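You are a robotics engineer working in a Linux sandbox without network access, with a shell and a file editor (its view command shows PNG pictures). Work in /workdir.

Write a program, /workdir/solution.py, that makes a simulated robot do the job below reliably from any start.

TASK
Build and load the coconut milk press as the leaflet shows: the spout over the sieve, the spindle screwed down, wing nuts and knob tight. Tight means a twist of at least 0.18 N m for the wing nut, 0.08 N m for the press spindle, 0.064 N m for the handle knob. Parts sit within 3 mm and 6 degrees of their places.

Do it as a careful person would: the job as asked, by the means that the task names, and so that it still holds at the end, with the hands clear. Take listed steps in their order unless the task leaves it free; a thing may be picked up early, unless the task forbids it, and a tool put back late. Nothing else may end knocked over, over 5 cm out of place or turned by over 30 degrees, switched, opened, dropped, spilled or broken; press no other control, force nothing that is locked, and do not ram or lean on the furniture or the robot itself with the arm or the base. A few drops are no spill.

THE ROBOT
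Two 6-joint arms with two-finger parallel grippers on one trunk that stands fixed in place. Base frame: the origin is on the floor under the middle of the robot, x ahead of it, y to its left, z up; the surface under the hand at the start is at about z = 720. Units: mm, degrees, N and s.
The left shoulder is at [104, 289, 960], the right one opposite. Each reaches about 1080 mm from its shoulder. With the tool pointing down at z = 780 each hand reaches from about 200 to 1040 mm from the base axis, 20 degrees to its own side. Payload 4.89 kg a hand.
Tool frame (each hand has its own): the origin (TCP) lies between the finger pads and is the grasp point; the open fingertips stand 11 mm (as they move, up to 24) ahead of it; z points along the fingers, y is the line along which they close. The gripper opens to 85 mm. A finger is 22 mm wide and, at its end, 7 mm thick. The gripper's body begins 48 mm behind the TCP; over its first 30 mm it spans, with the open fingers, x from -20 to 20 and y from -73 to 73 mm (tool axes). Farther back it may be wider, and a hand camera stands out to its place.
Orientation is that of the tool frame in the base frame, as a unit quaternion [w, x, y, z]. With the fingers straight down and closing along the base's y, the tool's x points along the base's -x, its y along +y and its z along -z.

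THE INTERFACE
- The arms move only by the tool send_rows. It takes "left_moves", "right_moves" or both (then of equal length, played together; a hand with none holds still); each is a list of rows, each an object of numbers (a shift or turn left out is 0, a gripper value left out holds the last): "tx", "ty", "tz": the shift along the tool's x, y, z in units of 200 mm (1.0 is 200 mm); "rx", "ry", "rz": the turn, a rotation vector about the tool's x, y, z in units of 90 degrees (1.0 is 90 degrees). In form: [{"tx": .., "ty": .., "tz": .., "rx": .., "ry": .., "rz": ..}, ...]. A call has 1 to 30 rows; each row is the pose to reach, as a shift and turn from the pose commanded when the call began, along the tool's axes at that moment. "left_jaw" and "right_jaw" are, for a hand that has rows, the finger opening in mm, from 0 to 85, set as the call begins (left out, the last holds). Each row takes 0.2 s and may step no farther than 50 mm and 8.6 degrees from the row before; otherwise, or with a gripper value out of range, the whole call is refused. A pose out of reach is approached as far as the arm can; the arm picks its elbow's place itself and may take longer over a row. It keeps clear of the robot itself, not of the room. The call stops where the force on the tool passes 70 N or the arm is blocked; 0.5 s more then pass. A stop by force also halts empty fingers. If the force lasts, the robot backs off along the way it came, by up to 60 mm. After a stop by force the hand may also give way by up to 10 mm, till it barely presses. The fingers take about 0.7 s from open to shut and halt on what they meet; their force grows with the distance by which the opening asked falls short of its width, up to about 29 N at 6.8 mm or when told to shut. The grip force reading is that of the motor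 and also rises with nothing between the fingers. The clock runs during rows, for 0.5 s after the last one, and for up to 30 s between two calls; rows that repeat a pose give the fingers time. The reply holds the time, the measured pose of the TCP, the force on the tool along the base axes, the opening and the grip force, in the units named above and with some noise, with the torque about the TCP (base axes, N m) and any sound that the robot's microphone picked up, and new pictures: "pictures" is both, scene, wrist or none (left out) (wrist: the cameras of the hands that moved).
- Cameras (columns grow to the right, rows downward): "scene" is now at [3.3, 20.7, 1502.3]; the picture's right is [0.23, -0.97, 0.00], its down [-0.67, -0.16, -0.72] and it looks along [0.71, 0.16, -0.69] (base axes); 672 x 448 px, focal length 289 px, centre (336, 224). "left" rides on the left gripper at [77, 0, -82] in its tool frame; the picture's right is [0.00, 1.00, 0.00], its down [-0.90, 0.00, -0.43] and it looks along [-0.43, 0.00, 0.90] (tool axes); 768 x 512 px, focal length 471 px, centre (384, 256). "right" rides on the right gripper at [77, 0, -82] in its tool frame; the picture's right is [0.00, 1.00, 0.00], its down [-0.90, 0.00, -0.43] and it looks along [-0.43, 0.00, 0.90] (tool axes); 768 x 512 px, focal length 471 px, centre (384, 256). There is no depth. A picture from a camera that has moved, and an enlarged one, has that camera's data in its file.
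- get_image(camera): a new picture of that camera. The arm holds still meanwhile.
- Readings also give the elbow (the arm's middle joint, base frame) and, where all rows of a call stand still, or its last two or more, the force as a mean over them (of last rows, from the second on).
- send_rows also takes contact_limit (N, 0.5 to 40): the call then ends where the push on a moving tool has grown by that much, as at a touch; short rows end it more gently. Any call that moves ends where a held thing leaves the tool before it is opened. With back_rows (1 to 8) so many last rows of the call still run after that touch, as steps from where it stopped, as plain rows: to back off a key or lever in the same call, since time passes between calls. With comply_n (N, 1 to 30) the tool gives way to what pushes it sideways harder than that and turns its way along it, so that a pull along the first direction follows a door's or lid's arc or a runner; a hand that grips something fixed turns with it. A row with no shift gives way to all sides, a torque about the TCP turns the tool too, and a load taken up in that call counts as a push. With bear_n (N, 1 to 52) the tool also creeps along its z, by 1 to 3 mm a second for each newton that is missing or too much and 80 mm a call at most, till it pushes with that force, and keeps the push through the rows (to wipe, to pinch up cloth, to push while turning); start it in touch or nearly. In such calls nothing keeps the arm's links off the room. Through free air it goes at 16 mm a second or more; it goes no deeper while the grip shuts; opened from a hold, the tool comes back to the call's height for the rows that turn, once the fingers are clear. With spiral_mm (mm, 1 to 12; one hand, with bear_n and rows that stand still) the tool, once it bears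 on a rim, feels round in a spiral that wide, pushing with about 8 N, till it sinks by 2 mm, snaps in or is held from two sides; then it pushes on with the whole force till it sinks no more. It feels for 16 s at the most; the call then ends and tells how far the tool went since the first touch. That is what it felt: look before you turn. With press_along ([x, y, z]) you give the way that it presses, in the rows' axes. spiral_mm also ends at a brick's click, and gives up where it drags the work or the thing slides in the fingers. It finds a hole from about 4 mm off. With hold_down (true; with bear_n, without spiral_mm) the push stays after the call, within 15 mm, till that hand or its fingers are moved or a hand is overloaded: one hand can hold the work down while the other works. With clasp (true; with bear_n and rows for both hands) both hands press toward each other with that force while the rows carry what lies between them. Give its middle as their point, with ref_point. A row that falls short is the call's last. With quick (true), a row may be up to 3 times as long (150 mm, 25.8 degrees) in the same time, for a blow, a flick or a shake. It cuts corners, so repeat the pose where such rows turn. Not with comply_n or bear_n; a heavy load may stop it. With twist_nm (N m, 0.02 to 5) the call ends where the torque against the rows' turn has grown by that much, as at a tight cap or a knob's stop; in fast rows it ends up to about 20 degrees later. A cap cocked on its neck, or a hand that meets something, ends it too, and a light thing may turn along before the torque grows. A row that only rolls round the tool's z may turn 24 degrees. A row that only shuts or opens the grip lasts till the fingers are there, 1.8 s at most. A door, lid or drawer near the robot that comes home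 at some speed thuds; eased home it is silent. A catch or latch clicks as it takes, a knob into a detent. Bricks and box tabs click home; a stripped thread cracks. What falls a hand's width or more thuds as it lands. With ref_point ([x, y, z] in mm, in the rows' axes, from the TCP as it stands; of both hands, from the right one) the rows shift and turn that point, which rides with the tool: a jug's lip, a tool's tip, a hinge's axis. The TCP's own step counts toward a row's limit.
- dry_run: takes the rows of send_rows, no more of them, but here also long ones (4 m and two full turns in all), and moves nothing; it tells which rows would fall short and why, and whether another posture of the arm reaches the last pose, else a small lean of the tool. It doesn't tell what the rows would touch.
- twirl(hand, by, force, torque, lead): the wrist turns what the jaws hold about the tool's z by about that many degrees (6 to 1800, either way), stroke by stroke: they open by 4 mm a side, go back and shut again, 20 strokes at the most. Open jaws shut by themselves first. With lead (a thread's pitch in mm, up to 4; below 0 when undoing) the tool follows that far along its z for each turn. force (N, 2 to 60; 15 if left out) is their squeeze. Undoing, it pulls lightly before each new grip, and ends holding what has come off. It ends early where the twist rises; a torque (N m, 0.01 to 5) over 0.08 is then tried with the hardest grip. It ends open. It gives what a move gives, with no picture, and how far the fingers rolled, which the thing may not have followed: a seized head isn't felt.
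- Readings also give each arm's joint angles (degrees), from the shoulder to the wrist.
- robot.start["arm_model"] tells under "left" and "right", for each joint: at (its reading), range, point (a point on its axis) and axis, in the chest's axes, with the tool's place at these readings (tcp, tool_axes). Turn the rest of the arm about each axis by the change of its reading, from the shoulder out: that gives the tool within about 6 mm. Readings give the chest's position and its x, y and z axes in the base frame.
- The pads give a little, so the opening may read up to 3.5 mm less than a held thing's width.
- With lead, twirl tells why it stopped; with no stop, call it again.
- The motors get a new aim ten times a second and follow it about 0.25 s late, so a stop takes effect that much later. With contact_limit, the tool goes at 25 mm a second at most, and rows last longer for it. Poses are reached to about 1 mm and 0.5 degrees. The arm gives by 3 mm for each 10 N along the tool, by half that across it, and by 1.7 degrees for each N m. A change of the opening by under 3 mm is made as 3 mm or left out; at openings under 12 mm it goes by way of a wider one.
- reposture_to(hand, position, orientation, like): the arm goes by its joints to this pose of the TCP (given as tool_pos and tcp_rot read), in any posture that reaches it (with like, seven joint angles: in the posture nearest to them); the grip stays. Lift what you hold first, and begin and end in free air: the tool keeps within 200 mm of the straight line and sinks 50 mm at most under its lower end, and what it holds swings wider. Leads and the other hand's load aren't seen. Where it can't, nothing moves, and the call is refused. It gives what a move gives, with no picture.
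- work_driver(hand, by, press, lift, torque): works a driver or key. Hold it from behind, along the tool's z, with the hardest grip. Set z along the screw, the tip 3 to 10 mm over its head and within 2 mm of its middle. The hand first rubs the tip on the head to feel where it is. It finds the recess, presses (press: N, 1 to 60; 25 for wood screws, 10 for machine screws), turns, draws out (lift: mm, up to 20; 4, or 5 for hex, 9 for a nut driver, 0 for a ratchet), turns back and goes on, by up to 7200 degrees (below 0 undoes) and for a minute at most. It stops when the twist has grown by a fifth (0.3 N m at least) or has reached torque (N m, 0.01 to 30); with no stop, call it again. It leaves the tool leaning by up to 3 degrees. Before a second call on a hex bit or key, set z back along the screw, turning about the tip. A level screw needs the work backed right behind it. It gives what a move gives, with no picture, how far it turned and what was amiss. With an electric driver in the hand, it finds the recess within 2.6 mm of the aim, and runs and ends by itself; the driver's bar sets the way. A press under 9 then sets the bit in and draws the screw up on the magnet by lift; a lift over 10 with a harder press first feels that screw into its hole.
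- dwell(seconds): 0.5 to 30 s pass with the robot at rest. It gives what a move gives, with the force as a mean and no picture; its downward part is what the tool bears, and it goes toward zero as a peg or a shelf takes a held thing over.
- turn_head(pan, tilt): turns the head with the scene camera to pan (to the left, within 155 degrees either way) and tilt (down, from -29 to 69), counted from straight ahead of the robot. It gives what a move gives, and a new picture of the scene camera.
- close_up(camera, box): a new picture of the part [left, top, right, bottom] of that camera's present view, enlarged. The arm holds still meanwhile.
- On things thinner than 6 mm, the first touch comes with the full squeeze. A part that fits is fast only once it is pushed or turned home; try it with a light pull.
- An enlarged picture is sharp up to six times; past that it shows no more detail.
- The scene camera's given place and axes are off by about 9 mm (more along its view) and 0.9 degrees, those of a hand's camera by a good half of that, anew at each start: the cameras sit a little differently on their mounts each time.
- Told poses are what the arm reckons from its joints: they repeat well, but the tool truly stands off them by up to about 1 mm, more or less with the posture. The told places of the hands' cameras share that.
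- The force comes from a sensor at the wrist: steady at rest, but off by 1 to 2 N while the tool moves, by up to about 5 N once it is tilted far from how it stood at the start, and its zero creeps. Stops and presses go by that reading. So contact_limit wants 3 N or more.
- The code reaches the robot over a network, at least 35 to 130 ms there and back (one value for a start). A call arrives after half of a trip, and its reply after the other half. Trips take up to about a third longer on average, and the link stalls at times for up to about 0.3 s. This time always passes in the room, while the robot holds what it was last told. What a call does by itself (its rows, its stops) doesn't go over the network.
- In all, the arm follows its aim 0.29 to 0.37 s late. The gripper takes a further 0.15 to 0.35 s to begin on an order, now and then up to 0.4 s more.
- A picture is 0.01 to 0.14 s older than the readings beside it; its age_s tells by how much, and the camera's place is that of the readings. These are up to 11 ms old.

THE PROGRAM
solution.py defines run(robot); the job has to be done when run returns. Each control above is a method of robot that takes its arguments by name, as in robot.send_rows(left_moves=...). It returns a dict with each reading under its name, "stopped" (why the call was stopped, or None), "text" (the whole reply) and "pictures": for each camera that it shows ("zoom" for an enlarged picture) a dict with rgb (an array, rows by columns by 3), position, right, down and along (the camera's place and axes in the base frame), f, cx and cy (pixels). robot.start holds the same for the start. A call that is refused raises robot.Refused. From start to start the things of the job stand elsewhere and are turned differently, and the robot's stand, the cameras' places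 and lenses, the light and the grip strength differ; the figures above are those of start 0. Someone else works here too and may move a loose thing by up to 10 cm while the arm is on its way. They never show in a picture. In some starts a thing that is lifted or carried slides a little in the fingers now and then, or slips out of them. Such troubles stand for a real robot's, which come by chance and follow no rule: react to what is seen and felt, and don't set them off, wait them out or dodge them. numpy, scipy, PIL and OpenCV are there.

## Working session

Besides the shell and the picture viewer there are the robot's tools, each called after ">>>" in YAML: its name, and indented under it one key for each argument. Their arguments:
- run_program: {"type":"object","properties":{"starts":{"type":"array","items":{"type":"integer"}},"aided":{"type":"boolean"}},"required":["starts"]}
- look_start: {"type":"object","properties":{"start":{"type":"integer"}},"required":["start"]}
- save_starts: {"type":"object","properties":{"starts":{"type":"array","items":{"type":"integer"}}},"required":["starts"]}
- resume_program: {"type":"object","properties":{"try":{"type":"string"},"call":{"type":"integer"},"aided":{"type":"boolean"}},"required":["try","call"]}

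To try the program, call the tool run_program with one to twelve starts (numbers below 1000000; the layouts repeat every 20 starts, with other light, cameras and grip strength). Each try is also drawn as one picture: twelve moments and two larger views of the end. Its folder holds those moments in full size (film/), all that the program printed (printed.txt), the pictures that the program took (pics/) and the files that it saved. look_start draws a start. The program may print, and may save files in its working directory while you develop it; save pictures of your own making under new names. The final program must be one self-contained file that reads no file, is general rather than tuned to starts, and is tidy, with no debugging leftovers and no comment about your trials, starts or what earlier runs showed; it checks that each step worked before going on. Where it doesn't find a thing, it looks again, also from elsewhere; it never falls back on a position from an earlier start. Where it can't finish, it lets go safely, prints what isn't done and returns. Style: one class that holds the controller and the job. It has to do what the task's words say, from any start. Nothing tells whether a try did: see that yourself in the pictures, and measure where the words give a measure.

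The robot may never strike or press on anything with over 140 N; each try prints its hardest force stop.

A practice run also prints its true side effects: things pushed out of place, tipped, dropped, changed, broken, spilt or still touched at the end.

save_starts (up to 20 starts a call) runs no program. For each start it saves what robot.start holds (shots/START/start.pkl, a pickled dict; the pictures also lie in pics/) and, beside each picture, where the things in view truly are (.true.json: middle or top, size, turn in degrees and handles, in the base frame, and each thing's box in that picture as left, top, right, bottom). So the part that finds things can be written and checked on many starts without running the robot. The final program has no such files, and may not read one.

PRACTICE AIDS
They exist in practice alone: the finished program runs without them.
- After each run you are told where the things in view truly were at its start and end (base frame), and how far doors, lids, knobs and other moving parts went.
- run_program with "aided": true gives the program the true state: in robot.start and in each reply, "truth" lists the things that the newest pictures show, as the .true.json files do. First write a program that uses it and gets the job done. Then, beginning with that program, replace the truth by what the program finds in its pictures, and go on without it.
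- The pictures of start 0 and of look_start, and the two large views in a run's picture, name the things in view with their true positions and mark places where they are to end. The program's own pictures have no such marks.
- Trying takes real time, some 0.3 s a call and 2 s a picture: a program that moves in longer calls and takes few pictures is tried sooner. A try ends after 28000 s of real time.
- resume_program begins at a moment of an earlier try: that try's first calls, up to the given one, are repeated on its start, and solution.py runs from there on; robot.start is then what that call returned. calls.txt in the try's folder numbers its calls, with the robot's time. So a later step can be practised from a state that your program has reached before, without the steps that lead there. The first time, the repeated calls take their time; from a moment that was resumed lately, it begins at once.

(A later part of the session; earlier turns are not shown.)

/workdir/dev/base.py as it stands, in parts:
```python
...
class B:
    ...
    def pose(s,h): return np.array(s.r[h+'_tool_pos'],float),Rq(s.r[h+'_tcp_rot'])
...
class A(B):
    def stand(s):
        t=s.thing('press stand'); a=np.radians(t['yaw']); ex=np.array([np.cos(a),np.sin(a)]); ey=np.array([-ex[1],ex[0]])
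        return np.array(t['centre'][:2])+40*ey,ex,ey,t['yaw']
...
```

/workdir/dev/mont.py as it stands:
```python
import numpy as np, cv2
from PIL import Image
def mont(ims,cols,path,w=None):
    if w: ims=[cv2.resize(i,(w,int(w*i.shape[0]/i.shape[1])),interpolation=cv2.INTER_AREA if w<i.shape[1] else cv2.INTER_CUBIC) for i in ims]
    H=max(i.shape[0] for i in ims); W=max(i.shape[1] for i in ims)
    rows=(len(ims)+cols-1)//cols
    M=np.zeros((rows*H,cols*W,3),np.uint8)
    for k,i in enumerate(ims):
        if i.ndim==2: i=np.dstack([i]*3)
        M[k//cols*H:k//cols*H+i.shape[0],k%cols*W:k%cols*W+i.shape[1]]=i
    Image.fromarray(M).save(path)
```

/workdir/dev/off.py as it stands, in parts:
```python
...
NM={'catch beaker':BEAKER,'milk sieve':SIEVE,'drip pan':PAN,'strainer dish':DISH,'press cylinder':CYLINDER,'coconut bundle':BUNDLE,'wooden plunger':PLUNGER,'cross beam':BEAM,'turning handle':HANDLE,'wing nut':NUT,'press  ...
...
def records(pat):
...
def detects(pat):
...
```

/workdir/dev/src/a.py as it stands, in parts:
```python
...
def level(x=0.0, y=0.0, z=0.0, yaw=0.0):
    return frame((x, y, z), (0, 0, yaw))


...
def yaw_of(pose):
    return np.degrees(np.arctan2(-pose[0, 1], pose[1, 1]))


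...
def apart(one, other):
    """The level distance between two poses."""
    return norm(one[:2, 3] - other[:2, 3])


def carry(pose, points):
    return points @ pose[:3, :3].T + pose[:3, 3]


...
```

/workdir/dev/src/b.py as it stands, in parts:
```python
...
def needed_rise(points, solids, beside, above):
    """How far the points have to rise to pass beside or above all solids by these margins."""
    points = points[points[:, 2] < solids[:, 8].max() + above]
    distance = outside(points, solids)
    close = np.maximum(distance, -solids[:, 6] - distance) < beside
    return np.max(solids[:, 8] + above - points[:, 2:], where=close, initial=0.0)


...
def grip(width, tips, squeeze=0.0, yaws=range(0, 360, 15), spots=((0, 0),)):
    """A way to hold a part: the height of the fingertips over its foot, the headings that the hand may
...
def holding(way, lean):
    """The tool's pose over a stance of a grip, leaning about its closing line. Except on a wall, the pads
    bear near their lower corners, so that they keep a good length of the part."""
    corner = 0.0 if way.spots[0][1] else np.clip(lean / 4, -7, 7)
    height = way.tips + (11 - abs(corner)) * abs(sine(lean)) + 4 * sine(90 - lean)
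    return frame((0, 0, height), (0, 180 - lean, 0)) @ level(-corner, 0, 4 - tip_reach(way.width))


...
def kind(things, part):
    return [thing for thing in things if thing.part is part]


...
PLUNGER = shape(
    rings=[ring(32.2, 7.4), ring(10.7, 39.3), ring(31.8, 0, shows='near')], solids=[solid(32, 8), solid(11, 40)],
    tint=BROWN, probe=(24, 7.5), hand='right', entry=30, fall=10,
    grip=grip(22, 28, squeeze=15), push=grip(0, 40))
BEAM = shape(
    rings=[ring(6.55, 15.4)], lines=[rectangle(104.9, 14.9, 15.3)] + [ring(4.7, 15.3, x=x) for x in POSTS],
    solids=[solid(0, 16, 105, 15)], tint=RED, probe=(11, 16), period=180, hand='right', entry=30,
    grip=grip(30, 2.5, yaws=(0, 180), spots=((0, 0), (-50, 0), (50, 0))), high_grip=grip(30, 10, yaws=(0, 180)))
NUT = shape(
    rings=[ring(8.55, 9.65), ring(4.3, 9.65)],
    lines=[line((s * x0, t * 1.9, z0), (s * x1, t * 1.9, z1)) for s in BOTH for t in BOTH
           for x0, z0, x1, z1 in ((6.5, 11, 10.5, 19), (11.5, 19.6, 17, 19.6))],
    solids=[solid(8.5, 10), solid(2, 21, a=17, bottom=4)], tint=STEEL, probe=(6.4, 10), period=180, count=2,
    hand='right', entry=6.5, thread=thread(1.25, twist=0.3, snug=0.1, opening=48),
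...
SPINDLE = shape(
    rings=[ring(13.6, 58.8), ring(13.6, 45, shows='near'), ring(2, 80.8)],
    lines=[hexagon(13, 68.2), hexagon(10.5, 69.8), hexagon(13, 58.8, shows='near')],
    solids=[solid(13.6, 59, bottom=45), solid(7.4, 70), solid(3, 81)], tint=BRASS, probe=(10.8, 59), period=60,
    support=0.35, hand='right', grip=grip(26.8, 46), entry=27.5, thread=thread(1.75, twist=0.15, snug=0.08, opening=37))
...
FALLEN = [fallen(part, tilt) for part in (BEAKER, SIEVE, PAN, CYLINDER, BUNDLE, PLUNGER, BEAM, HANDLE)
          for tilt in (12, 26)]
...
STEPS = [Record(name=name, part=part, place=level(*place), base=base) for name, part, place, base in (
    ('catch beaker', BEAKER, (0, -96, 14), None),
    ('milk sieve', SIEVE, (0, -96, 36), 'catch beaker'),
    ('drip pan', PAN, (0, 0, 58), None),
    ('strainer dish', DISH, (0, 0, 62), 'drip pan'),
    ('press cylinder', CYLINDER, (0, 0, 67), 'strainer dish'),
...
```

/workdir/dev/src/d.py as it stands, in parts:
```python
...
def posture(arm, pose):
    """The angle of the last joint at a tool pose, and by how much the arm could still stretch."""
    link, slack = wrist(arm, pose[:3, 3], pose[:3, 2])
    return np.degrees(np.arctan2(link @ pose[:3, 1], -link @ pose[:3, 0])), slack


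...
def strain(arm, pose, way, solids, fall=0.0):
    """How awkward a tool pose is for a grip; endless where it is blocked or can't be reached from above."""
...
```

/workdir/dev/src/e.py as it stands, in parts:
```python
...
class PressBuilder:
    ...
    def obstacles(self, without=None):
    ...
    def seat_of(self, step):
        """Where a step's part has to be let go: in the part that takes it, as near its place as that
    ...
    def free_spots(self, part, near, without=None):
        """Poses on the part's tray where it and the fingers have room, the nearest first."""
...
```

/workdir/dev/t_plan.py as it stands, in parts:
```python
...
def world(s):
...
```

>>> run_program:
  starts: [101,103,110,116]
  aided: true

```text
start 101: the program ran to its end; ended at 2213 s after 800 calls; force stops 0; side effects: none; picture: runs/039_start101/film.png
truly, at the start (base frame, mm): press stand middle [757.0, 40.0, 817.0], turned 164.0 degrees; catch beaker middle [695.0, 280.0, 742.0], turned -99.0 degrees; milk sieve middle [784.0, 266.0, 734.0], turned -99.0 degrees; drip pan middle [917.0, 381.0, 738.0], turned 85.0 degrees; strainer dish middle [875.0, 268.0, 733.0], turned -99.0 degrees; press cylinder middle [726.0, 442.0, 757.0], turned -99.0 degrees; coconut bundle middle [751.0, 352.0, 742.0], turned -99.0 degrees; wooden plunger middle [708.0, -171.0, 744.0], turned -90.0 degrees; cross beam middle [903.0, -246.0, 732.0], turned -90.0 degrees; turning handle middle [794.0, -317.0, 729.0], turned -151.0 degrees; wing nut middle [731.0, -233.0, 734.0], turned 10.0 degrees; wing nut middle [690.0, -410.0, 730.0], turned 54.0 degrees; press spindle middle [793.0, -161.0, 765.0], turned -90.0 degrees; handle knob middle [853.0, -195.0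, 733.0], turned -31.0 degrees; teal spindle tray middle [798.0, -246.0, 733.0], turned -90.0 degrees; teal press tray middle [801.0, 350.0, 726.0], turned -99.0 degrees
truly, at the end (base frame, mm): press stand middle [757.0, 40.0, 817.0], turned 164.0 degrees; catch beaker middle [710.0, 303.0, 742.0], turned 80.0 degrees; milk sieve middle [694.0, 352.0, 740.0], turned -99.0 degrees; drip pan middle [917.0, 381.0, 738.0], turned 85.0 degrees; strainer dish middle [849.0, 261.0, 733.0], turned 172.0 degrees; press cylinder middle [792.0, 449.0, 757.0], turned -148.0 degrees; coconut bundle middle [644.0, 376.0, 747.0], turned -90.0 degrees; wooden plunger middle [699.0, -198.0, 744.0], turned -84.0 degrees; cross beam middle [746.0, 0.0, 893.0], turned -16.0 degrees; turning handle middle [788.0, -259.0, 729.0], turned -151.0 degrees; wing nut middle [731.0, -233.0, 734.0], turned 10.0 degrees; wing nut middle [690.0, -410.0, 730.0], turned 54.0 degrees; press spindle middle [746.0, 0.0, 914.0], turned -147.0 degrees; handle knob middle [853.0, -195.0, 733.0], turned -31.0 degrees
DROPPED lie catch beaker call 44 [([722.0, 287.0, 742.0], 0)]
RECOVERED catch beaker call 62 [([722.0, 287.0, 742.0], 0)]
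DROPPED rim catch beaker call 76 [([669.0, 365.0, 747.0], 15)]
catch beaker: it is not where it was seen
catch beaker: it is not where it was seen
RECOVERED catch beaker call 145 [([710.0, 272.0, 742.0], 0)]
DROPPED rim milk sieve call 159 [([671.0, 363.0, 739.0], 15)]
milk sieve: no hand can get at it
milk sieve: no hand can get at it
milk sieve: no hand can get at it
milk sieve: no hand can get at it
milk sieve: no hand can get at it
milk sieve: no hand can get at it
milk sieve: no hand can get at it
milk sieve: it is not where it was seen
FAILED milk sieve call 286 [([671.0, 363.0, 739.0], 15)]
DROPPED rim press cylinder call 301 [([775.0, 469.0, 762.0], 9)]
press cylinder: it is not where it was seen
RECOVERED press cylinder call 351 [([746.0, 439.0, 757.0], 0)]
ERR drip pan ValueError('high <= 0')
DROPPED rim strainer dish call 381 [([839.0, 223.0, 739.0], 9)]
strainer dish: it is not where it was seen
strainer dish: it is not where it was seen
RECOVERED strainer dish call 443 [([849.0, 261.0, 733.0], 0)]
DROPPED rim coconut bundle call 457 [([666.0, 386.0, 756.0], 19)]
coconut bundle: the fingers did not close on it
coconut bundle: the fingers did not close on it
RECOVERED coconut bundle call 510 [([644.0, 376.0, 747.0], 31)]
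DROPPED lie press cylinder call 526 [([792.0, 449.0, 757.0], 0)]
RECOVERED press cylinder call 544 [([792.0, 449.0, 757.0], 0)]
DROPPED rim wooden plunger call 560 [([665.0, -201.0, 750.0], 11)]
plunger: it is not where it was seen
plunger: it slipped out of the fingers
RECOVERED wooden plunger call 621 [([699.0, -198.0, 744.0], 0)]
DROPPED rim turning handle call 635 [([697.0, -134.0, 737.0], 0)]
turning handle: it slipped out of the fingers
RECOVERED turning handle call 678 [([788.0, -259.0, 729.0], 0)]
DROPPED rim cross beam call 692 [([833.0, -357.0, 739.0], 4)]
RECOVERED cross beam call 711 [([833.0, -357.0, 739.0], 4)]
DROPPED lie press spindle call 747 [([847.0, -299.0, 737.0], 80)]
press spindle: it is not where it was seen
RECOVERED press spindle call 798 [([746.0, 0.0, 914.0], 0)]

start 103: the program ran to its end; ended at 1759 s after 686 calls; force stops 0; side effects: none; picture: runs/039_start103/film.png
truly, at the start (base frame, mm): press stand middle [730.0, 40.0, 817.0], turned 177.0 degrees; catch beaker middle [685.0, 305.0, 742.0], turned -100.0 degrees; milk sieve middle [774.0, 289.0, 734.0], turned -100.0 degrees; drip pan middle [887.0, 425.0, 737.0], turned -51.0 degrees; strainer dish middle [865.0, 288.0, 733.0], turned -100.0 degrees; press cylinder middle [721.0, 466.0, 757.0], turned -100.0 degrees; coconut bundle middle [743.0, 376.0, 742.0], turned -100.0 degrees; wooden plunger middle [658.0, -171.0, 744.0], turned -90.0 degrees; cross beam middle [853.0, -246.0, 732.0], turned -90.0 degrees; turning handle middle [788.0, -291.0, 729.0], turned -90.0 degrees; wing nut middle [670.0, -298.0, 734.0], turned -58.0 degrees; wing nut middle [635.0, -359.0, 734.0], turned 101.0 degrees; press spindle middle [743.0, -161.0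, 765.0], turned -90.0 degrees; handle knob middle [710.0, -402.0, 729.0], turned -161.0 degrees; teal spindle tray middle [748.0, -246.0, 733.0], turned -90.0 degrees; teal press tray middle [794.0, 372.0, 726.0], turned -100.0 degrees
truly, at the end (base frame, mm): press stand middle [730.0, 40.0, 817.0], turned 177.0 degrees; catch beaker middle [678.0, 302.0, 742.0], turned -106.0 degrees; milk sieve middle [767.0, 285.0, 734.0], turned 168.0 degrees; drip pan middle [851.0, 387.0, 737.0], turned -51.0 degrees; strainer dish middle [866.0, 288.0, 733.0], turned -100.0 degrees; press cylinder middle [807.0, 465.0, 757.0], turned 170.0 degrees; coconut bundle middle [667.0, 423.0, 747.0], turned -100.0 degrees; wooden plunger middle [648.0, -196.0, 744.0], turned -87.0 degrees; cross beam middle [728.0, 0.0, 893.0], turned -3.0 degrees; turning handle middle [679.0, -137.0, 737.0], turned -90.0 degrees; wing nut middle [670.0, -298.0, 734.0], turned -58.0 degrees; wing nut middle [635.0, -359.0, 734.0], turned 101.0 degrees; press spindle middle [741.0, -207.0, 737.0], turned -89.0 degrees; handle knob middle [710.0, -402.0, 729.0], turned -161.0 degrees
DROPPED lie catch beaker call 44 [([715.0, 309.0, 742.0], 0)]
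RECOVERED catch beaker call 62 [([715.0, 308.0, 742.0], 0)]
DROPPED rim catch beaker call 76 [([649.0, 326.0, 747.0], 16)]
catch beaker: it is not where it was seen
RECOVERED catch beaker call 142 [([677.0, 302.0, 742.0], 0)]
DROPPED rim milk sieve call 156 [([766.0, 255.0, 739.0], 16)]
milk sieve: it is not where it was seen
milk sieve: it is not where it was seen
RECOVERED milk sieve call 222 [([767.0, 285.0, 734.0], 0)]
DROPPED rim press cylinder call 236 [([751.0, 496.0, 762.0], 9)]
press cylinder: it is not where it was seen
press cylinder: it is not where it was seen
RECOVERED press cylinder call 317 [([755.0, 450.0, 757.0], 0)]
ERR drip pan RuntimeError('it is not where it was seen')
ERR strainer dish ValueError('high <= 0')
DROPPED rim coconut bundle call 351 [([668.0, 423.0, 747.0], 14)]
coconut bundle: no hand can get at it
RECOVERED coconut bundle call 370 [([667.0, 423.0, 747.0], 14)]
DROPPED lie press cylinder call 384 [([807.0, 465.0, 757.0], 0)]
RECOVERED press cylinder call 401 [([807.0, 465.0, 757.0], 0)]
DROPPED rim wooden plunger call 416 [([616.0, -171.0, 749.0], 11)]
plunger: it is not where it was seen
plunger: it is not where it was seen
RECOVERED wooden plunger call 481 [([648.0, -196.0, 744.0], 0)]
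DROPPED rim turning handle call 496 [([679.0, -137.0, 737.0], 0)]
RECOVERED turning handle call 515 [([679.0, -137.0, 737.0], 0)]
DROPPED rim cross beam call 529 [([776.0, -356.0, 738.0], 4)]
RECOVERED cross beam call 548 [([777.0, -356.0, 738.0], 4)]
DROPPED lie press spindle call 583 [([741.0, -207.0, 737.0], 80)]
press spindle: no hand can get at it
press spindle: it is not where it was seen
press spindle: it is not where it was seen
press spindle: it is not where it was seen
press spindle: it is not where it was seen
press spindle: it is not where it was seen
press spindle: it is not where it was seen
press spindle: no hand can get at it
FAILED press spindle call 684 [([741.0, -207.0, 737.0], 80)]

start 110: the program ran to its end; ended at 2266 s after 839 calls; force stops 0; side effects: none; picture: runs/039_start110/film.png
truly, at the start (base frame, mm): press stand middle [776.0, 42.0, 817.0], turned -6.0 degrees; catch beaker middle [698.0, 323.0, 742.0], turned -102.0 degrees; milk sieve middle [786.0, 304.0, 734.0], turned -102.0 degrees; drip pan middle [877.0, 433.0, 737.0], turned -102.0 degrees; strainer dish middle [877.0, 300.0, 733.0], turned -102.0 degrees; press cylinder middle [739.0, 483.0, 757.0], turned -102.0 degrees; coconut bundle middle [758.0, 392.0, 742.0], turned -102.0 degrees; wooden plunger middle [727.0, -159.0, 744.0], turned -91.0 degrees; cross beam middle [920.0, -238.0, 732.0], turned -91.0 degrees; turning handle middle [731.0, -305.0, 729.0], turned 87.0 degrees; wing nut middle [806.0, -205.0, 734.0], turned 108.0 degrees; wing nut middle [785.0, -279.0, 734.0], turned -56.0 degrees; press spindle middle [812.0, -151.0, 765.0], turned -91.0 degrees; handle knob middle [823.0, -393.0, 729.0], turned 3.0 degrees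; teal press tray middle [808.0, 387.0, 726.0], turned -102.0 degrees
truly, at the end (base frame, mm): press stand middle [776.0, 42.0, 817.0], turned -6.0 degrees; catch beaker middle [709.0, 316.0, 742.0], turned 161.0 degrees; milk sieve middle [792.0, 308.0, 734.0], turned -129.0 degrees; drip pan middle [846.0, 454.0, 737.0], turned -113.0 degrees; strainer dish middle [877.0, 300.0, 733.0], turned -102.0 degrees; press cylinder middle [758.0, 438.0, 757.0], turned -9.0 degrees; coconut bundle middle [679.0, 402.0, 747.0], turned -102.0 degrees; wooden plunger middle [737.0, -206.0, 744.0], turned -89.0 degrees; cross beam middle [780.0, 83.0, 893.0], turned 174.0 degrees; turning handle middle [748.0, -347.0, 735.0], turned 95.0 degrees; wing nut middle [806.0, -205.0, 734.0], turned 108.0 degrees; wing nut middle [785.0, -279.0, 734.0], turned -56.0 degrees; press spindle middle [945.0, -236.0, 737.0], turned 109.0 degrees; handle knob middle [823.0, -393.0, 729.0], turned 3.0 degrees
DROPPED lie catch beaker call 44 [([729.0, 327.0, 742.0], 0)]
RECOVERED catch beaker call 61 [([729.0, 326.0, 742.0], 0)]
DROPPED rim catch beaker call 75 [([706.0, 284.0, 747.0], 15)]
catch beaker: it is not where it was seen
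catch beaker: it is not where it was seen
RECOVERED catch beaker call 135 [([709.0, 316.0, 742.0], 0)]
DROPPED rim milk sieve call 151 [([679.0, 407.0, 739.0], 15)]
milk sieve: it is not where it was seen
milk sieve: no hand can get at it
milk sieve: it is not where it was seen
milk sieve: it is not where it was seen
RECOVERED milk sieve call 252 [([792.0, 308.0, 734.0], 0)]
DROPPED rim press cylinder call 266 [([690.0, 453.0, 762.0], 9)]
press cylinder: it is not where it was seen
press cylinder: it is not where it was seen
RECOVERED press cylinder call 323 [([725.0, 486.0, 757.0], 0)]
DROPPED rim drip pan call 337 [([832.0, 496.0, 743.0], 6)]
drip pan: it is not where it was seen
drip pan: it is not where it was seen
RECOVERED drip pan call 409 [([846.0, 454.0, 737.0], 0)]
ERR strainer dish ValueError('high <= 0')
DROPPED rim coconut bundle call 438 [([676.0, 402.0, 747.0], 14)]
RECOVERED coconut bundle call 459 [([679.0, 402.0, 747.0], 13)]
DROPPED lie press cylinder call 473 [([775.0, 496.0, 765.0], 14)]
press cylinder: it is not where it was seen
RECOVERED press cylinder call 535 [([758.0, 438.0, 757.0], 0)]
DROPPED rim wooden plunger call 551 [([684.0, -205.0, 749.0], 11)]
plunger: it is not where it was seen
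plunger: it is not where it was seen
RECOVERED wooden plunger call 622 [([737.0, -206.0, 744.0], 0)]
DROPPED rim turning handle call 636 [([749.0, -347.0, 735.0], 6)]
RECOVERED turning handle call 655 [([749.0, -347.0, 735.0], 6)]
DROPPED rim cross beam call 669 [([687.0, -326.0, 738.0], 3)]
RECOVERED cross beam call 702 [([865.0, -229.0, 732.0], 0)]
DROPPED lie press spindle call 734 [([945.0, -236.0, 737.0], 80)]
press spindle: it is not where it was seen
press spindle: it is not where it was seen
press spindle: it is not where it was seen
press spindle: no hand can get at it
press spindle: it is not where it was seen
press spindle: no hand can get at it
press spindle: it is not where it was seen
press spindle: no hand can get at it
FAILED press spindle call 837 [([945.0, -236.0, 737.0], 80)]

start 116: the program ran to its end; ended at 2033 s after 708 calls; force stops 0; side effects: none; picture: runs/039_start116/film.png
truly, at the start (base frame, mm): press stand middle [824.0, -58.0, 817.0], turned -91.0 degrees; catch beaker middle [656.0, 182.0, 742.0], turned -99.0 degrees; milk sieve middle [745.0, 168.0, 734.0], turned -99.0 degrees; drip pan middle [829.0, 301.0, 737.0], turned -99.0 degrees; strainer dish middle [848.0, 146.0, 733.0], turned 41.0 degrees; press cylinder middle [688.0, 344.0, 757.0], turned -99.0 degrees; coconut bundle middle [713.0, 254.0, 742.0], turned -99.0 degrees; wooden plunger middle [647.0, -270.0, 744.0], turned -86.0 degrees; cross beam middle [847.0, -333.0, 732.0], turned -86.0 degrees; turning handle middle [795.0, -349.0, 729.0], turned -78.0 degrees; wing nut middle [665.0, -359.0, 734.0], turned 86.0 degrees; wing nut middle [703.0, -447.0, 734.0], turned 123.0 degrees; press spindle middle [731.0, -255.0, 765.0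], turned -86.0 degrees; handle knob middle [622.0, -369.0, 733.0], turned 163.0 degrees; teal spindle tray middle [742.0, -339.0, 733.0], turned -86.0 degrees; teal press tray middle [763.0, 251.0, 726.0], turned -99.0 degrees
truly, at the end (base frame, mm): press stand middle [824.0, -58.0, 817.0], turned -91.0 degrees; catch beaker middle [655.0, 207.0, 742.0], turned -9.0 degrees; milk sieve middle [745.0, 168.0, 734.0], turned -99.0 degrees; drip pan middle [779.0, 360.0, 742.0], turned -99.0 degrees; strainer dish middle [848.0, 146.0, 733.0], turned 41.0 degrees; press cylinder middle [677.0, 346.0, 757.0], turned -127.0 degrees; coconut bundle middle [713.0, 254.0, 742.0], turned -99.0 degrees; wooden plunger middle [647.0, -435.0, 744.0], turned -111.0 degrees; cross beam middle [864.0, -59.0, 893.0], turned 88.0 degrees; turning handle middle [782.0, -446.0, 735.0], turned -78.0 degrees; wing nut middle [665.0, -359.0, 734.0], turned 86.0 degrees; wing nut middle [703.0, -447.0, 734.0], turned 123.0 degrees; press spindle middle [737.0, -300.0, 737.0], turned -87.0 degrees; handle knob middle [622.0, -369.0, 733.0], turned 163.0 degrees; ladle middle [467.0, 875.0, 802.0], turned -11.0 degrees
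DROPPED lie catch beaker call 44 [([681.0, 180.0, 742.0], 0)]
RECOVERED catch beaker call 63 [([681.0, 180.0, 742.0], 0)]
DROPPED rim catch beaker call 78 [([632.0, 149.0, 747.0], 15)]
catch beaker: it is not where it was seen
catch beaker: it is not where it was seen
RECOVERED catch beaker call 147 [([655.0, 207.0, 742.0], 0)]
ERR milk sieve ValueError('high <= 0')
DROPPED rim press cylinder call 176 [([654.0, 365.0, 762.0], 9)]
press cylinder: it is not where it was seen
press cylinder: it is not where it was seen
press cylinder: the fingers did not close on it
press cylinder: it is not where it was seen
RECOVERED press cylinder call 291 [([674.0, 326.0, 757.0], 0)]
DROPPED rim drip pan call 305 [([779.0, 361.0, 743.0], 6)]
drip pan: it is not where it was seen
RECOVERED drip pan call 329 [([779.0, 360.0, 742.0], 6)]
ERR strainer dish ValueError('high <= 0')
ERR coconut bundle ValueError('high <= 0')
DROPPED lie press cylinder call 376 [([715.0, 315.0, 769.0], 26)]
RECOVERED press cylinder call 422 [([677.0, 346.0, 757.0], 0)]
DROPPED rim wooden plunger call 437 [([614.0, -450.0, 750.0], 12)]
RECOVERED wooden plunger call 482 [([647.0, -435.0, 744.0], 0)]
DROPPED rim turning handle call 496 [([782.0, -446.0, 735.0], 6)]
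RECOVERED turning handle call 515 [([782.0, -446.0, 735.0], 6)]
DROPPED rim cross beam call 530 [([665.0, -234.0, 738.0], 4)]
RECOVERED cross beam call 549 [([664.0, -234.0, 738.0], 4)]
DROPPED lie press spindle call 584 [([737.0, -300.0, 737.0], 80)]
press spindle: no hand can get at it
press spindle: no hand can get at it
press spindle: no hand can get at it
press spindle: it is not where it was seen
press spindle: it is not where it was seen
press spindle: no hand can get at it
press spindle: it is not where it was seen
press spindle: it is not where it was seen
FAILED press spindle call 706 [([737.0, -300.0, 737.0], 80)]
```

```bash
cd /workdir; for r in 101 103 110 116; do echo == $r; grep -nE "found|measure |!!" runs/039_start$r/log.txt | grep -vE "!! (fetch|do|shift)" | awk '{n=$2} 1' | grep -E "spindle|sieve|!!" | cut -d: -f2- | awk -v r=$r '(r==101 && $1>155 && $1<290) || $1>(r==101?745:r==103?580:r==110?730:580)' | cut -c1-190 | head -44; done
```

```text
== 101
 161  407.1  found milk sieve rest 0 (673.0 363.3 724.0 y-0.0 t0.0) margin 0.45 TRUE (671.0 363.0 721.0 y-99.0 t0.0) tilt 15
 163  413.5   measure milk sieve  exp (673.0 363.3 724.0 y-0.0 t0.0) got (668.3 364.0 728.0 y-0.3 t15.0) sup 0.87 TRUE (671.0 363.0 721.0 y-99.0 t0.0) tilt 15
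 180  471.7  found milk sieve rest 26 (675.9 355.5 719.8 y-68.3 t15.6) margin 0.43 TRUE (671.0 363.0 721.0 y-99.0 t0.0) tilt 15
 182  507.1    measure milk sieve FALLEN26 exp (675.9 355.5 719.8 y-68.3 t15.6) got (675.7 355.4 717.6 y-37.9 t15.3) sup 0.87 TRUE (671.0 363.0 721.0 y-99.0 t0.0) tilt 15
 199  566.2  found milk sieve rest 12 (669.0 363.3 723.2 y168.8 t8.7) margin 0.45 TRUE (671.0 363.0 721.0 y-99.0 t0.0) tilt 15
 215  658.3  found milk sieve rest 26 (661.1 363.1 720.6 y178.6 t23.4) margin 0.45 TRUE (671.0 363.0 721.0 y-99.0 t0.0) tilt 15
 231  745.0  found milk sieve rest 12 (671.1 357.9 723.0 y-107.0 t12.3) margin 0.44 TRUE (671.0 363.0 721.0 y-99.0 t0.0) tilt 15
 247  828.3  found milk sieve rest 12 (670.7 368.8 723.6 y58.5 t16.1) margin 0.36 TRUE (671.0 363.0 721.0 y-99.0 t0.0) tilt 15
 263  913.7  found milk sieve rest 26 (677.5 361.6 716.3 y-15.5 t10.1) margin 0.38 TRUE (671.0 363.0 721.0 y-99.0 t0.0) tilt 15
 279  998.5  found milk sieve rest 26 (796.3 -283.2 724.3 y-57.3 t10.2) margin 0.21 TRUE (671.0 363.0 721.0 y-99.0 t0.0) tilt 15
 282 1035.3    measure milk sieve FALLEN26 exp (796.3 -283.2 724.3 y-57.3 t10.2) got (804.0 -286.2 719.3 y-63.0 t25.1) sup 0.26 TRUE (671.0 363.0 721.0 y-99.0 t0.0) tilt 15
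 282 1035.3    !! pick_up it is not where it was seen
 759 2088.3  found press spindle rest 0 (840.3 -703.8 720.0 y-0.0 t0.0) margin 0.01 TRUE (847.0 -299.0 715.0 y-80.0 t0.0) tilt 80
 761 2093.4   measure press spindle  exp (840.3 -703.8 720.0 y-0.0 t0.0) got (843.1 -706.0 720.0 y-4.0 t0.0) sup 0.09 TRUE (847.0 -299.0 715.0 y-80.0 t0.0) tilt 80
 761 2093.4   !! pick_up it is not where it was seen
 778 2141.3  found press spindle rest 80 (836.7 -301.9 723.2 y-169.1 t0.1) margin 0.35 TRUE (847.0 -299.0 715.0 y-80.0 t0.0) tilt 80
 780 2175.0   measure press spindle FALLEN80 exp (836.7 -301.9 723.2 y-169.1 t0.1) got (837.3 -301.4 723.2 y-169.3 t0.1) sup 0.48 TRUE (847.0 -299.0 715.0 y-80.0 t0.0) tilt 80
 788 2190.1   measure press spindle  exp (747.8 1.1 927.1 y134.1 t0.2) got (748.6 1.8 927.1 y140.5 t0.2) sup 0.40 TRUE (748.0 1.0 928.0 y-141.0 t0.0) tilt 0
 796 2205.8   measure press spindle  exp (746.6 1.2 873.7 y134.2 t0.0) got (746.9 0.1 873.7 y152.2 t0.0) sup 0.82 TRUE (746.0 0.0 874.0 y-147.0 t0.0) tilt 0
== 103
 599 1434.8  found press spindle rest 80 (728.4 -208.2 724.0 y-179.5 t3.0) margin 0.29 TRUE (741.0 -207.0 716.0 y-89.0 t0.0) tilt 80
 601 1468.4   measure press spindle FALLEN80 exp (728.4 -208.2 724.0 y-179.5 t3.0) got (729.8 -210.5 723.5 y-177.7 t9.0) sup 0.55 TRUE (741.0 -207.0 716.0 y-89.0 t0.0) tilt 80
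 604 1474.3  found press spindle rest 0 (719.6 -211.7 724.0 y-13.1 t0.0) margin 0.02 TRUE (741.0 -207.0 716.0 y-89.0 t0.0) tilt 80
 606 1478.2   measure press spindle  exp (719.6 -211.7 724.0 y-13.1 t0.0) got (716.9 -209.3 724.0 y-7.7 t0.0) sup 0.14 TRUE (741.0 -207.0 716.0 y-89.0 t0.0) tilt 80
 606 1478.2   !! pick_up it is not where it was seen
 613 1495.0  found press spindle rest 0 (958.4 82.0 720.0 y-6.6 t0.0) margin 0.07 TRUE (741.0 -207.0 716.0 y-89.0 t0.0) tilt 80
 615 1501.8   measure press spindle  exp (958.4 82.0 720.0 y-6.6 t0.0) got (958.3 82.0 720.0 y-6.3 t0.0) sup 0.02 TRUE (741.0 -207.0 716.0 y-89.0 t0.0) tilt 80
 615 1501.8   !! pick_up it is not where it was seen
 632 1551.6  found press spindle rest 80 (466.3 -9.3 720.6 y-102.5 t11.1) margin 0.11 TRUE (741.0 -207.0 716.0 y-89.0 t0.0) tilt 80
 634 1588.2   measure press spindle FALLEN80 exp (466.3 -9.3 720.6 y-102.5 t11.1) got (470.3 -8.5 721.0 y-92.2 t11.1) sup 0.09 TRUE (741.0 -207.0 716.0 y-89.0 t0.0) tilt 80
 634 1588.2   !! pick_up it is not where it was seen
 647 1625.6  found press spindle rest 0 (720.1 -233.7 724.0 y-13.2 t0.0) margin 0.02 TRUE (741.0 -207.0 716.0 y-89.0 t0.0) tilt 80
 649 1630.0   measure press spindle  exp (720.1 -233.7 724.0 y-13.2 t0.0) got (720.4 -233.8 724.0 y-13.2 t0.0) sup 0.03 TRUE (741.0 -207.0 716.0 y-89.0 t0.0) tilt 80
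 649 1630.0   !! pick_up it is not where it was seen
 656 1647.1  found press spindle rest 0 (978.5 123.6 720.0 y-1.3 t0.0) margin 0.01 TRUE (741.0 -207.0 716.0 y-89.0 t0.0) tilt 80
 659 1657.6   measure press spindle  exp (978.5 123.6 720.0 y-1.3 t0.0) got (989.0 131.4 720.0 y7.0 t0.0) sup 0.21 TRUE (741.0 -207.0 716.0 y-89.0 t0.0) tilt 80
 659 1657.6   !! pick_up it is not where it was seen
 663 1667.8  found press spindle rest 0 (979.2 -109.5 720.0 y6.3 t0.0) margin 0.06 TRUE (741.0 -207.0 716.0 y-89.0 t0.0) tilt 80
 665 1673.2   measure press spindle  exp (979.2 -109.5 720.0 y6.3 t0.0) got (981.7 -105.5 720.0 y1.6 t0.0) sup 0.30 TRUE (741.0 -207.0 716.0 y-89.0 t0.0) tilt 80
 665 1673.2   !! pick_up it is not where it was seen
 682 1721.2  found press spindle rest 80 (972.1 -217.4 719.9 y90.7 t3.8) margin 0.09 TRUE (741.0 -207.0 716.0 y-89.0 t0.0) tilt 80
== 110
 742 1910.5  found press spindle rest 0 (799.9 261.6 724.0 y3.6 t0.0) margin 0.04 TRUE (945.0 -236.0 716.0 y109.0 t0.0) tilt 80
 745 1920.3   measure press spindle  exp (799.9 261.6 724.0 y3.6 t0.0) got (798.4 255.2 724.0 y-10.7 t0.0) sup 0.17 TRUE (945.0 -236.0 716.0 y109.0 t0.0) tilt 80
 745 1920.3   !! pick_up it is not where it was seen
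 756 1950.8  found press spindle rest 0 (703.2 293.2 724.0 y-0.3 t0.0) margin 0.00 TRUE (945.0 -236.0 716.0 y109.0 t0.0) tilt 80
 758 1957.1   measure press spindle  exp (703.2 293.2 724.0 y-0.3 t0.0) got (707.7 290.8 724.0 y-3.6 t0.0) sup 0.10 TRUE (945.0 -236.0 716.0 y109.0 t0.0) tilt 80
 758 1957.1   !! pick_up it is not where it was seen
 767 1981.7  found press spindle rest 0 (709.8 293.1 724.0 y25.0 t0.0) margin 0.02 TRUE (945.0 -236.0 716.0 y109.0 t0.0) tilt 80
 770 1991.6   measure press spindle  exp (709.8 293.1 724.0 y25.0 t0.0) got (710.8 291.1 724.0 y25.6 t0.0) sup 0.12 TRUE (945.0 -236.0 716.0 y109.0 t0.0) tilt 80
 770 1991.6   !! pick_up it is not where it was seen
 787 2039.9  found press spindle rest 80 (946.6 -249.1 724.9 y-82.0 t2.0) margin 0.36 TRUE (945.0 -236.0 716.0 y109.0 t0.0) tilt 80
 789 2073.4  found press spindle rest 0 (804.6 -374.6 724.0 y24.9 t0.0) margin 0.00 TRUE (945.0 -236.0 716.0 y109.0 t0.0) tilt 80
 791 2077.9   measure press spindle  exp (804.6 -374.6 724.0 y24.9 t0.0) got (796.7 -385.8 724.0 y22.5 t0.0) sup 0.17 TRUE (945.0 -236.0 716.0 y109.0 t0.0) tilt 80
 791 2077.9   !! pick_up it is not where it was seen
 808 2124.2  found press spindle rest 80 (949.0 -259.1 719.3 y-80.1 t10.5) margin 0.11 TRUE (945.0 -236.0 716.0 y109.0 t0.0) tilt 80
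 816 2176.4  found press spindle rest 0 (722.2 281.9 724.0 y6.2 t0.0) margin 0.02 TRUE (945.0 -236.0 716.0 y109.0 t0.0) tilt 80
 818 2181.4   measure press spindle  exp (722.2 281.9 724.0 y6.2 t0.0) got (718.9 285.3 724.0 y6.7 t0.0) sup 0.06 TRUE (945.0 -236.0 716.0 y109.0 t0.0) tilt 80
 818 2181.4   !! pick_up it is not where it was seen
 835 2228.1  found press spindle rest 80 (631.2 336.9 720.1 y77.2 t12.1) margin 0.13 TRUE (945.0 -236.0 716.0 y109.0 t0.0) tilt 80
== 116
 600 1559.3  found press spindle rest 80 (724.8 -299.6 724.0 y-177.5 t1.4) margin 0.37 TRUE (737.0 -300.0 716.0 y-87.0 t0.0) tilt 80
 616 1636.2  found press spindle rest 80 (899.8 -780.8 720.1 y-24.1 t15.3) margin 0.20 TRUE (737.0 -300.0 716.0 y-87.0 t0.0) tilt 80
 632 1709.2  found press spindle rest 80 (918.3 -790.0 719.9 y-19.4 t0.9) margin 0.10 TRUE (737.0 -300.0 716.0 y-87.0 t0.0) tilt 80
 648 1783.7  found press spindle rest 80 (872.7 -765.6 720.1 y151.0 t10.7) margin 0.08 TRUE (737.0 -300.0 716.0 y-87.0 t0.0) tilt 80
 650 1818.0   measure press spindle FALLEN80 exp (872.7 -765.6 720.1 y151.0 t10.7) got (873.6 -762.5 720.2 y157.7 t10.7) sup 0.16 TRUE (737.0 -300.0 716.0 y-87.0 t0.0) tilt 80
 650 1818.0   !! pick_up it is not where it was seen
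 667 1868.5  found press spindle rest 80 (823.3 -781.2 720.5 y80.4 t8.2) margin 0.06 TRUE (737.0 -300.0 716.0 y-87.0 t0.0) tilt 80
 669 1901.8   measure press spindle FALLEN80 exp (823.3 -781.2 720.5 y80.4 t8.2) got (823.7 -781.3 720.5 y81.7 t8.2) sup 0.09 TRUE (737.0 -300.0 716.0 y-87.0 t0.0) tilt 80
 669 1901.8   !! pick_up it is not where it was seen
 686 1950.9  found press spindle rest 80 (783.9 -483.4 707.7 y-169.6 t4.0) margin 0.02 TRUE (737.0 -300.0 716.0 y-87.0 t0.0) tilt 80
 696 2010.4  found press spindle rest 0 (714.6 128.7 724.0 y19.4 t0.0) margin 0.03 TRUE (737.0 -300.0 716.0 y-87.0 t0.0) tilt 80
 698 2014.4   measure press spindle  exp (714.6 128.7 724.0 y19.4 t0.0) got (716.7 140.1 722.4 y51.9 t0.2) sup 0.34 TRUE (737.0 -300.0 716.0 y-87.0 t0.0) tilt 80
 698 2014.4   !! pick_up it is not where it was seen
 701 2020.5  found press spindle rest 0 (714.8 -302.7 724.0 y-5.9 t0.0) margin 0.05 TRUE (737.0 -300.0 716.0 y-87.0 t0.0) tilt 80
 703 2024.1   measure press spindle  exp (714.8 -302.7 724.0 y-5.9 t0.0) got (704.0 -299.9 724.0 y-23.8 t0.0) sup 0.20 TRUE (737.0 -300.0 716.0 y-87.0 t0.0) tilt 80
 703 2024.1   !! pick_up it is not where it was seen
```

```bash
cd /workdir; grep -E "loose" runs/039_start101/log.txt | awk '$1>150 && $1<182' | cut -c1-420 | head -4; cd dev; cat > t_marg.py <<'E'
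from off import *
import collections
T=collections.defaultdict(list); F=collections.defaultdict(list)
for pat in ('033','034'):
  for m in detects(pat):
    if 'margins' not in m or m['name']=='press stand': continue
    for P,g in zip(m['got'],m['margins']):
        (T if any(apart(P,t)<8 for t in m['trues']) else F)[m['name']].append(g)
for n in T:
    t=np.array(T[n]); f=np.array(F[n] or [0])
    print('%-16s true n=%d pct 1/5/20/50: %s   false n=%d pct 50/90/100 %s'%(n,len(t),np.percentile(t,[1,5,20,50]).round(2),len(F[n]),np.percentile(f,[50,90,100]).round(2)))
E
python3 t_marg.py; cat > t_p2.py <<'E'
from t_plan import *
B=world(11)
for t in B.loose:
    if t.part.hand=='right': print([n for n in NM if NM[n] is t.part],t.pose[:3,3],yaw_of(t.pose))
print(B.trays['right'][:3,3],yaw_of(B.trays['right']),B.stand[:3,3],yaw_of(B.stand))
for t in kind(B.loose,NUT):
    print(inv(B.trays['right'])@t.pose[:,3], yaw_of(inv(B.trays['right'])@t.pose))
    sp=B.free_spots(NUT,t.pose,t); print(len(sp))
    for way in (NUT.grip,NUT.high_grip):
        for st in way.stances:
            print([ (round(needed_rise(carry(t.pose@st@holding(way,l),way.points),B.obstacles(t),2.5,1.5),1)) for l in (0,-12,12,-24,24)])
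E
python3 t_p2.py
```

```text
 161  407.1   loose bundle (751.1 351.9 724.0 y-0.0 t0.0) sieve (673.0 363.3 724.0 y-0.0 t0.0) cylinder (726.3 441.9 724.0 y-0.0 t0.0) beaker (710.4 302.9 724.0 y-0.0 t0.0) dish (874.8 268.2 724.0 y-0.0 t0.0) pan (900.2 382.6 724.0 y87.8 t0.0) tray (801.2 350.0 720.0 y81.5 t0.0)
 166  420.4   loose bundle (751.0 351.6 724.0 y-0.0 t0.0) cylinder (726.2 441.6 724.0 y-0.0 t0.0) beaker (710.3 302.6 724.0 y-0.0 t0.0) dish (874.8 267.8 724.0 y-0.0 t0.0) pan (900.2 382.3 724.0 y87.8 t0.0) sieve (668.3 364.0 728.0 y-0.3 t15.0) tray (801.2 349.6 720.0 y81.6 t0.0)
 168  427.5   loose cylinder (726.4 441.6 724.0 y-0.0 t0.0) bundle (751.1 351.7 724.0 y-0.0 t0.0) beaker (710.6 302.7 724.0 y-0.0 t0.0) pan (900.1 382.2 724.0 y85.1 t0.0) dish (875.0 267.6 724.0 y-0.0 t0.0) sieve (668.3 364.0 728.0 y-0.3 t15.0) tray (801.7 349.7 720.0 y81.5 t0.0)
 170  435.9   loose dish (874.5 267.3 724.0 y-0.0 t0.0) cylinder (726.4 441.6 724.0 y-0.0 t0.0) bundle (751.1 351.7 724.0 y-0.0 t0.0) beaker (710.6 302.7 724.0 y-0.0 t0.0) pan (900.1 382.2 724.0 y85.1 t0.0) sieve (668.3 364.0 728.0 y-0.3 t15.0) tray (801.7 349.7 720.0 y81.5 t0.0)
wooden plunger   true n=37 pct 1/5/20/50: [0.27 0.29 0.32 0.33]   false n=2 pct 50/90/100 [0.22 0.23 0.23]
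cross beam       true n=53 pct 1/5/20/50: [0.38 0.38 0.41 0.47]   false n=0 pct 50/90/100 [0. 0. 0.]
wing nut         true n=152 pct 1/5/20/50: [0.1  0.14 0.21 0.29]   false n=7 pct 50/90/100 [0.02 0.19 0.22]
press spindle    true n=102 pct 1/5/20/50: [0.2  0.25 0.29 0.35]   false n=58 pct 50/90/100 [0.04 0.07 0.09]
turning handle   true n=117 pct 1/5/20/50: [0.2  0.22 0.24 0.27]   false n=5 pct 50/90/100 [0.02 0.07 0.1 ]
handle knob      true n=123 pct 1/5/20/50: [0.11 0.21 0.27 0.35]   false n=14 pct 50/90/100 [0.02 0.06 0.08]
catch beaker     true n=44 pct 1/5/20/50: [0.   0.03 0.12 0.27]   false n=0 pct 50/90/100 [0. 0. 0.]
milk sieve       true n=64 pct 1/5/20/50: [0.29 0.3  0.34 0.36]   false n=3 pct 50/90/100 [0.01 0.01 0.01]
drip pan         true n=106 pct 1/5/20/50: [0.01 0.04 0.15 0.2 ]   false n=3 pct 50/90/100 [0.02 0.03 0.03]
strainer dish    true n=131 pct 1/5/20/50: [0.01 0.04 0.16 0.2 ]   false n=0 pct 50/90/100 [0. 0. 0.]
press cylinder   true n=119 pct 1/5/20/50: [0.23 0.34 0.39 0.43]   false n=25 pct 50/90/100 [0.03 0.1  0.12]
coconut bundle   true n=133 pct 1/5/20/50: [0.34 0.38 0.4  0.43]   false n=268 pct 50/90/100 [0.07 0.24 0.4 ]
['wooden plunger'] [ 617. -218.  724.] -88.0
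['cross beam'] [ 815. -285.  724.] -88.0
['turning handle'] [ 758. -348.  724.] -76.0
['wing nut'] [ 710. -254.  724.] -0.0
['wing nut'] [ 580. -462.  720.] -92.99999999999999
['press spindle'] [ 701. -205.  724.] -88.0
['handle knob'] [ 620. -363.  724.] -131.0
[ 710. -289.  720.] -88.0 [759.78087581  -9.18113853 720.        ] -96.00000000000001
[-34.97867895   1.22148238   4.           1.        ] 88.0
8
[np.float64(41.2), np.float64(37.0), np.float64(41.2), np.float64(32.0), np.float64(40.1)]
[np.float64(41.2), np.float64(41.2), np.float64(37.0), np.float64(40.1), np.float64(32.0)]
[np.float64(31.7), np.float64(30.3), np.float64(28.9), np.float64(30.6), np.float64(25.2)]
[np.float64(31.7), np.float64(34.4), np.float64(15.1), np.float64(38.8), np.float64(0.5)]
[np.float64(31.7), np.float64(15.1), np.float64(34.4), np.float64(0.5), np.float64(38.8)]
[np.float64(31.7), np.float64(28.9), np.float64(30.3), np.float64(25.2), np.float64(30.6)]
[ 168.3576785  -135.95842044    0.            1.        ] -5.000000000000001
8
[np.float64(0.0), np.float64(0.0), np.float64(0.0), np.float64(0.0), np.float64(0.0)]
[np.float64(0.0), np.float64(0.0), np.float64(0.0), np.float64(0.0), np.float64(0.0)]
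[np.float64(0.0), np.float64(0.0), np.float64(0.0), np.float64(0.0), np.float64(0.0)]
[np.float64(0.0), np.float64(0.0), np.float64(0.0), np.float64(0.0), np.float64(0.0)]
[np.float64(0.0), np.float64(0.0), np.float64(0.0), np.float64(0.0), np.float64(0.0)]
[np.float64(0.0), np.float64(0.0), np.float64(0.0), np.float64(0.0), np.float64(0.0)]
```

```bash
cd /workdir; ls runs | grep -E "start(11|31|51|71|91)$"; grep -E "PICK_UP wing|SET_DOWN|held" runs/034_start71/log.txt | head -20 | cut -c1-150; cd dev; cat > t_p2.py <<'E'
from t_plan import *
B=world(11)
t=[t for t in kind(B.loose,NUT) if t.pose[0,3]>700][0]
way=NUT.high_grip; S=B.obstacles(t)
for st in way.stances[1:3]:
    for l in (-42,-36,-30,-24,-18,18,24,30,36):
        P=t.pose@st@holding(way,l); pts=carry(P,way.points)
        r=[needed_rise(pts,S[i:i+1],2.5,1.5) for i in range(len(S))]
        print(l,np.round(posture(B.arms['right'],P),0),round(max(r),1),S[np.argmax(r)].round(0))
E
python3 t_p2.py; git -C /workdir status 2>/dev/null | head -1; grep -n "NUT = " -A7 old/src_before_fallen/b.py | grep grip
```

```text
033_start71
-42 [-177.  381.] 38.9 [ 7.01e+02 -2.05e+02 -8.80e+01  0.00e+00  0.00e+00  3.00e+00  1.00e+04
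  7.24e+02  8.05e+02]
-36 [-177.  370.] 40.6 [ 7.01e+02 -2.05e+02 -8.80e+01  0.00e+00  0.00e+00  3.00e+00  1.00e+04
  7.24e+02  8.05e+02]
-30 [-177.  355.] 38.1 [ 7.01e+02 -2.05e+02 -8.80e+01  0.00e+00  0.00e+00  3.00e+00  1.00e+04
  7.24e+02  8.05e+02]
-24 [-177.  338.] 38.8 [ 7.01e+02 -2.05e+02 -8.80e+01  0.00e+00  0.00e+00  3.00e+00  1.00e+04
  7.24e+02  8.05e+02]
-18 [-177.  318.] 36.4 [ 7.01e+02 -2.05e+02 -8.80e+01  0.00e+00  0.00e+00  3.00e+00  1.00e+04
  7.24e+02  8.05e+02]
18 [-178.  163.] 13.0 [ 7.01e+02 -2.05e+02 -8.80e+01  0.00e+00  0.00e+00  7.00e+00  1.00e+04
  7.24e+02  7.94e+02]
24 [-178.  135.] 0.5 [  701.  -205.   -88.     0.     0.    14. 10000.   769.   783.]
30 [-178.  107.] 6.3 [ 1.019e+03 -9.000e+00  0.000e+00  1.000e+02  2.200e+02  0.000e+00
  1.000e+04  7.200e+02  9.900e+02]
36 [-178.   78.] 64.6 [ 1.019e+03 -9.000e+00  0.000e+00  1.000e+02  2.200e+02  0.000e+00
  1.000e+04  7.200e+02  9.900e+02]
-42 [ 2. 51.] 86.0 [ 1.019e+03 -9.000e+00  0.000e+00  1.000e+02  2.200e+02  0.000e+00
  1.000e+04  7.200e+02  9.900e+02]
-36 [ 2. 78.] 64.6 [ 1.019e+03 -9.000e+00  0.000e+00  1.000e+02  2.200e+02  0.000e+00
  1.000e+04  7.200e+02  9.900e+02]
-30 [  2. 107.] 6.3 [ 1.019e+03 -9.000e+00  0.000e+00  1.000e+02  2.200e+02  0.000e+00
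  1.000e+04  7.200e+02  9.900e+02]
-24 [  2. 135.] 0.5 [  701.  -205.   -88.     0.     0.    14. 10000.   769.   783.]
-18 [  2. 163.] 13.0 [ 7.01e+02 -2.05e+02 -8.80e+01  0.00e+00  0.00e+00  7.00e+00  1.00e+04
  7.24e+02  7.94e+02]
18 [  3. 318.] 36.4 [ 7.01e+02 -2.05e+02 -8.80e+01  0.00e+00  0.00e+00  3.00e+00  1.00e+04
  7.24e+02  8.05e+02]
24 [  3. 338.] 38.8 [ 7.01e+02 -2.05e+02 -8.80e+01  0.00e+00  0.00e+00  3.00e+00  1.00e+04
  7.24e+02  8.05e+02]
30 [  3. 355.] 38.1 [ 7.01e+02 -2.05e+02 -8.80e+01  0.00e+00  0.00e+00  3.00e+00  1.00e+04
  7.24e+02  8.05e+02]
36 [  3. 370.] 40.6 [ 7.01e+02 -2.05e+02 -8.80e+01  0.00e+00  0.00e+00  3.00e+00  1.00e+04
  7.24e+02  8.05e+02]
220-    grip=grip(16.7, 2, yaws=(0, 180)), high_grip=grip(4, 11.5, yaws=(0, 180), spots=((-13, 0), (13, 0))))grep: runs/034_start71/log.txt: No such file or directory
```

```bash
cd /workdir; grep -E "PICK_UP wing|SET_DOWN|held" runs/033_start71/log.txt | sed -n 9,14p | cut -c1-150; cd dev; cat > t_p3.py <<'E'
from t_plan import *
import off
sup=[(m['kind'],m['got'][1]) for pat in ('033','034') for m in off.records(pat) if m['name']=='press spindle']
print('hover spindle',np.sort([s for k,s in sup if k=='hover']).round(2))
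V=FALLEN[-1]
def case(s,P,moved):
    B=world(s)
    B.loose=[t for t in B.loose if t.part.hand=='right' and t.part not in ()  and not any(t.part is q for q in (SPINDLE,BEAM,PLUNGER,NUT))]
    for st in STEPS[:10]: B.built[st.name]=Record(part=st.part,pose=st.place.copy())
    return B,Record(part=V,pose=P)
if __name__=='__main__':
  st=STEPS[10]
  for s,P in ((3,level(729.8,-210.5,724,-178)),(10,level(946.6,-249.1,724.9,-82)),(16,level(724.8,-299.6,724,-177.5))):
    B,th=case(s,P,None); S=B.obstacles()
    for arm in B.arms.values():
        print(s,arm.name)
        for stance_ in V.grip.stances:
            row=[]
            for l in (-42,-36,-30,-24,24,30,36):
                h=stance_@holding(V.grip,l)
                a=strain(arm,P@h,V.grip,S)
                b=min(strain(arm,B.seat_of(st)@level(yaw=y)@inv(V.rest)@h,V.grip,S,V.fall) for y in range(0,360,15))
                row.append('%d:%.0f/%.0f'%(l,a,b))
            print('  ',yaw_of(stance_),*row)
E
python3 t_p3.py
```

```text
 184  337.5   PICK_UP wing nut
 184  337.5   PICK_UP wing nut
 191  350.9   SET_DOWN right
 193  352.3    held [-14.7 0.3 36.8] [-0.1 138.2 -0.6]
 197  360.4   PICK_UP wing nut
 205  374.4   held [-0.3 0.4 26.5] [-0.3 180.0 0.0]
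hover spindle [0.64 0.65 0.66 0.66 0.67 0.68 0.68 0.7  0.7  0.7  0.7  0.71 0.71 0.71
 0.72 0.72 0.72 0.72 0.72 0.72]
3 left
   -0.0 -42:13/0 -36:13/4 -30:13/28 -24:13/52 24:inf/inf 30:inf/inf 36:inf/inf
   180.0 -42:inf/inf -36:inf/inf -30:inf/inf -24:inf/inf 24:8/54 30:8/30 36:8/6
3 right
   -0.0 -42:inf/0 -36:inf/4 -30:inf/28 -24:inf/52 24:inf/inf 30:inf/inf 36:inf/inf
   180.0 -42:inf/inf -36:inf/inf -30:12/inf -24:inf/inf 24:6/54 30:6/30 36:6/6
10 left
   -0.0 -42:inf/0 -36:inf/4 -30:inf/28 -24:inf/52 24:inf/inf 30:inf/inf 36:inf/inf
   180.0 -42:inf/inf -36:inf/inf -30:inf/inf -24:inf/inf 24:inf/54 30:inf/30 36:inf/6
10 right
   -0.0 -42:inf/0 -36:inf/4 -30:inf/28 -24:inf/52 24:inf/inf 30:inf/inf 36:inf/inf
   180.0 -42:inf/inf -36:inf/inf -30:inf/inf -24:inf/inf 24:inf/55 30:inf/32 36:inf/8
16 left
   -0.0 -42:inf/0 -36:inf/4 -30:inf/28 -24:inf/52 24:inf/inf 30:inf/inf 36:inf/inf
   180.0 -42:inf/inf -36:inf/inf -30:inf/inf -24:inf/inf 24:inf/57 30:inf/33 36:inf/9
16 right
   -0.0 -42:inf/0 -36:inf/4 -30:inf/28 -24:inf/52 24:inf/inf 30:inf/inf 36:inf/inf
   180.0 -42:inf/inf -36:inf/inf -30:inf/inf -24:inf/inf 24:inf/55 30:inf/32 36:inf/8
```

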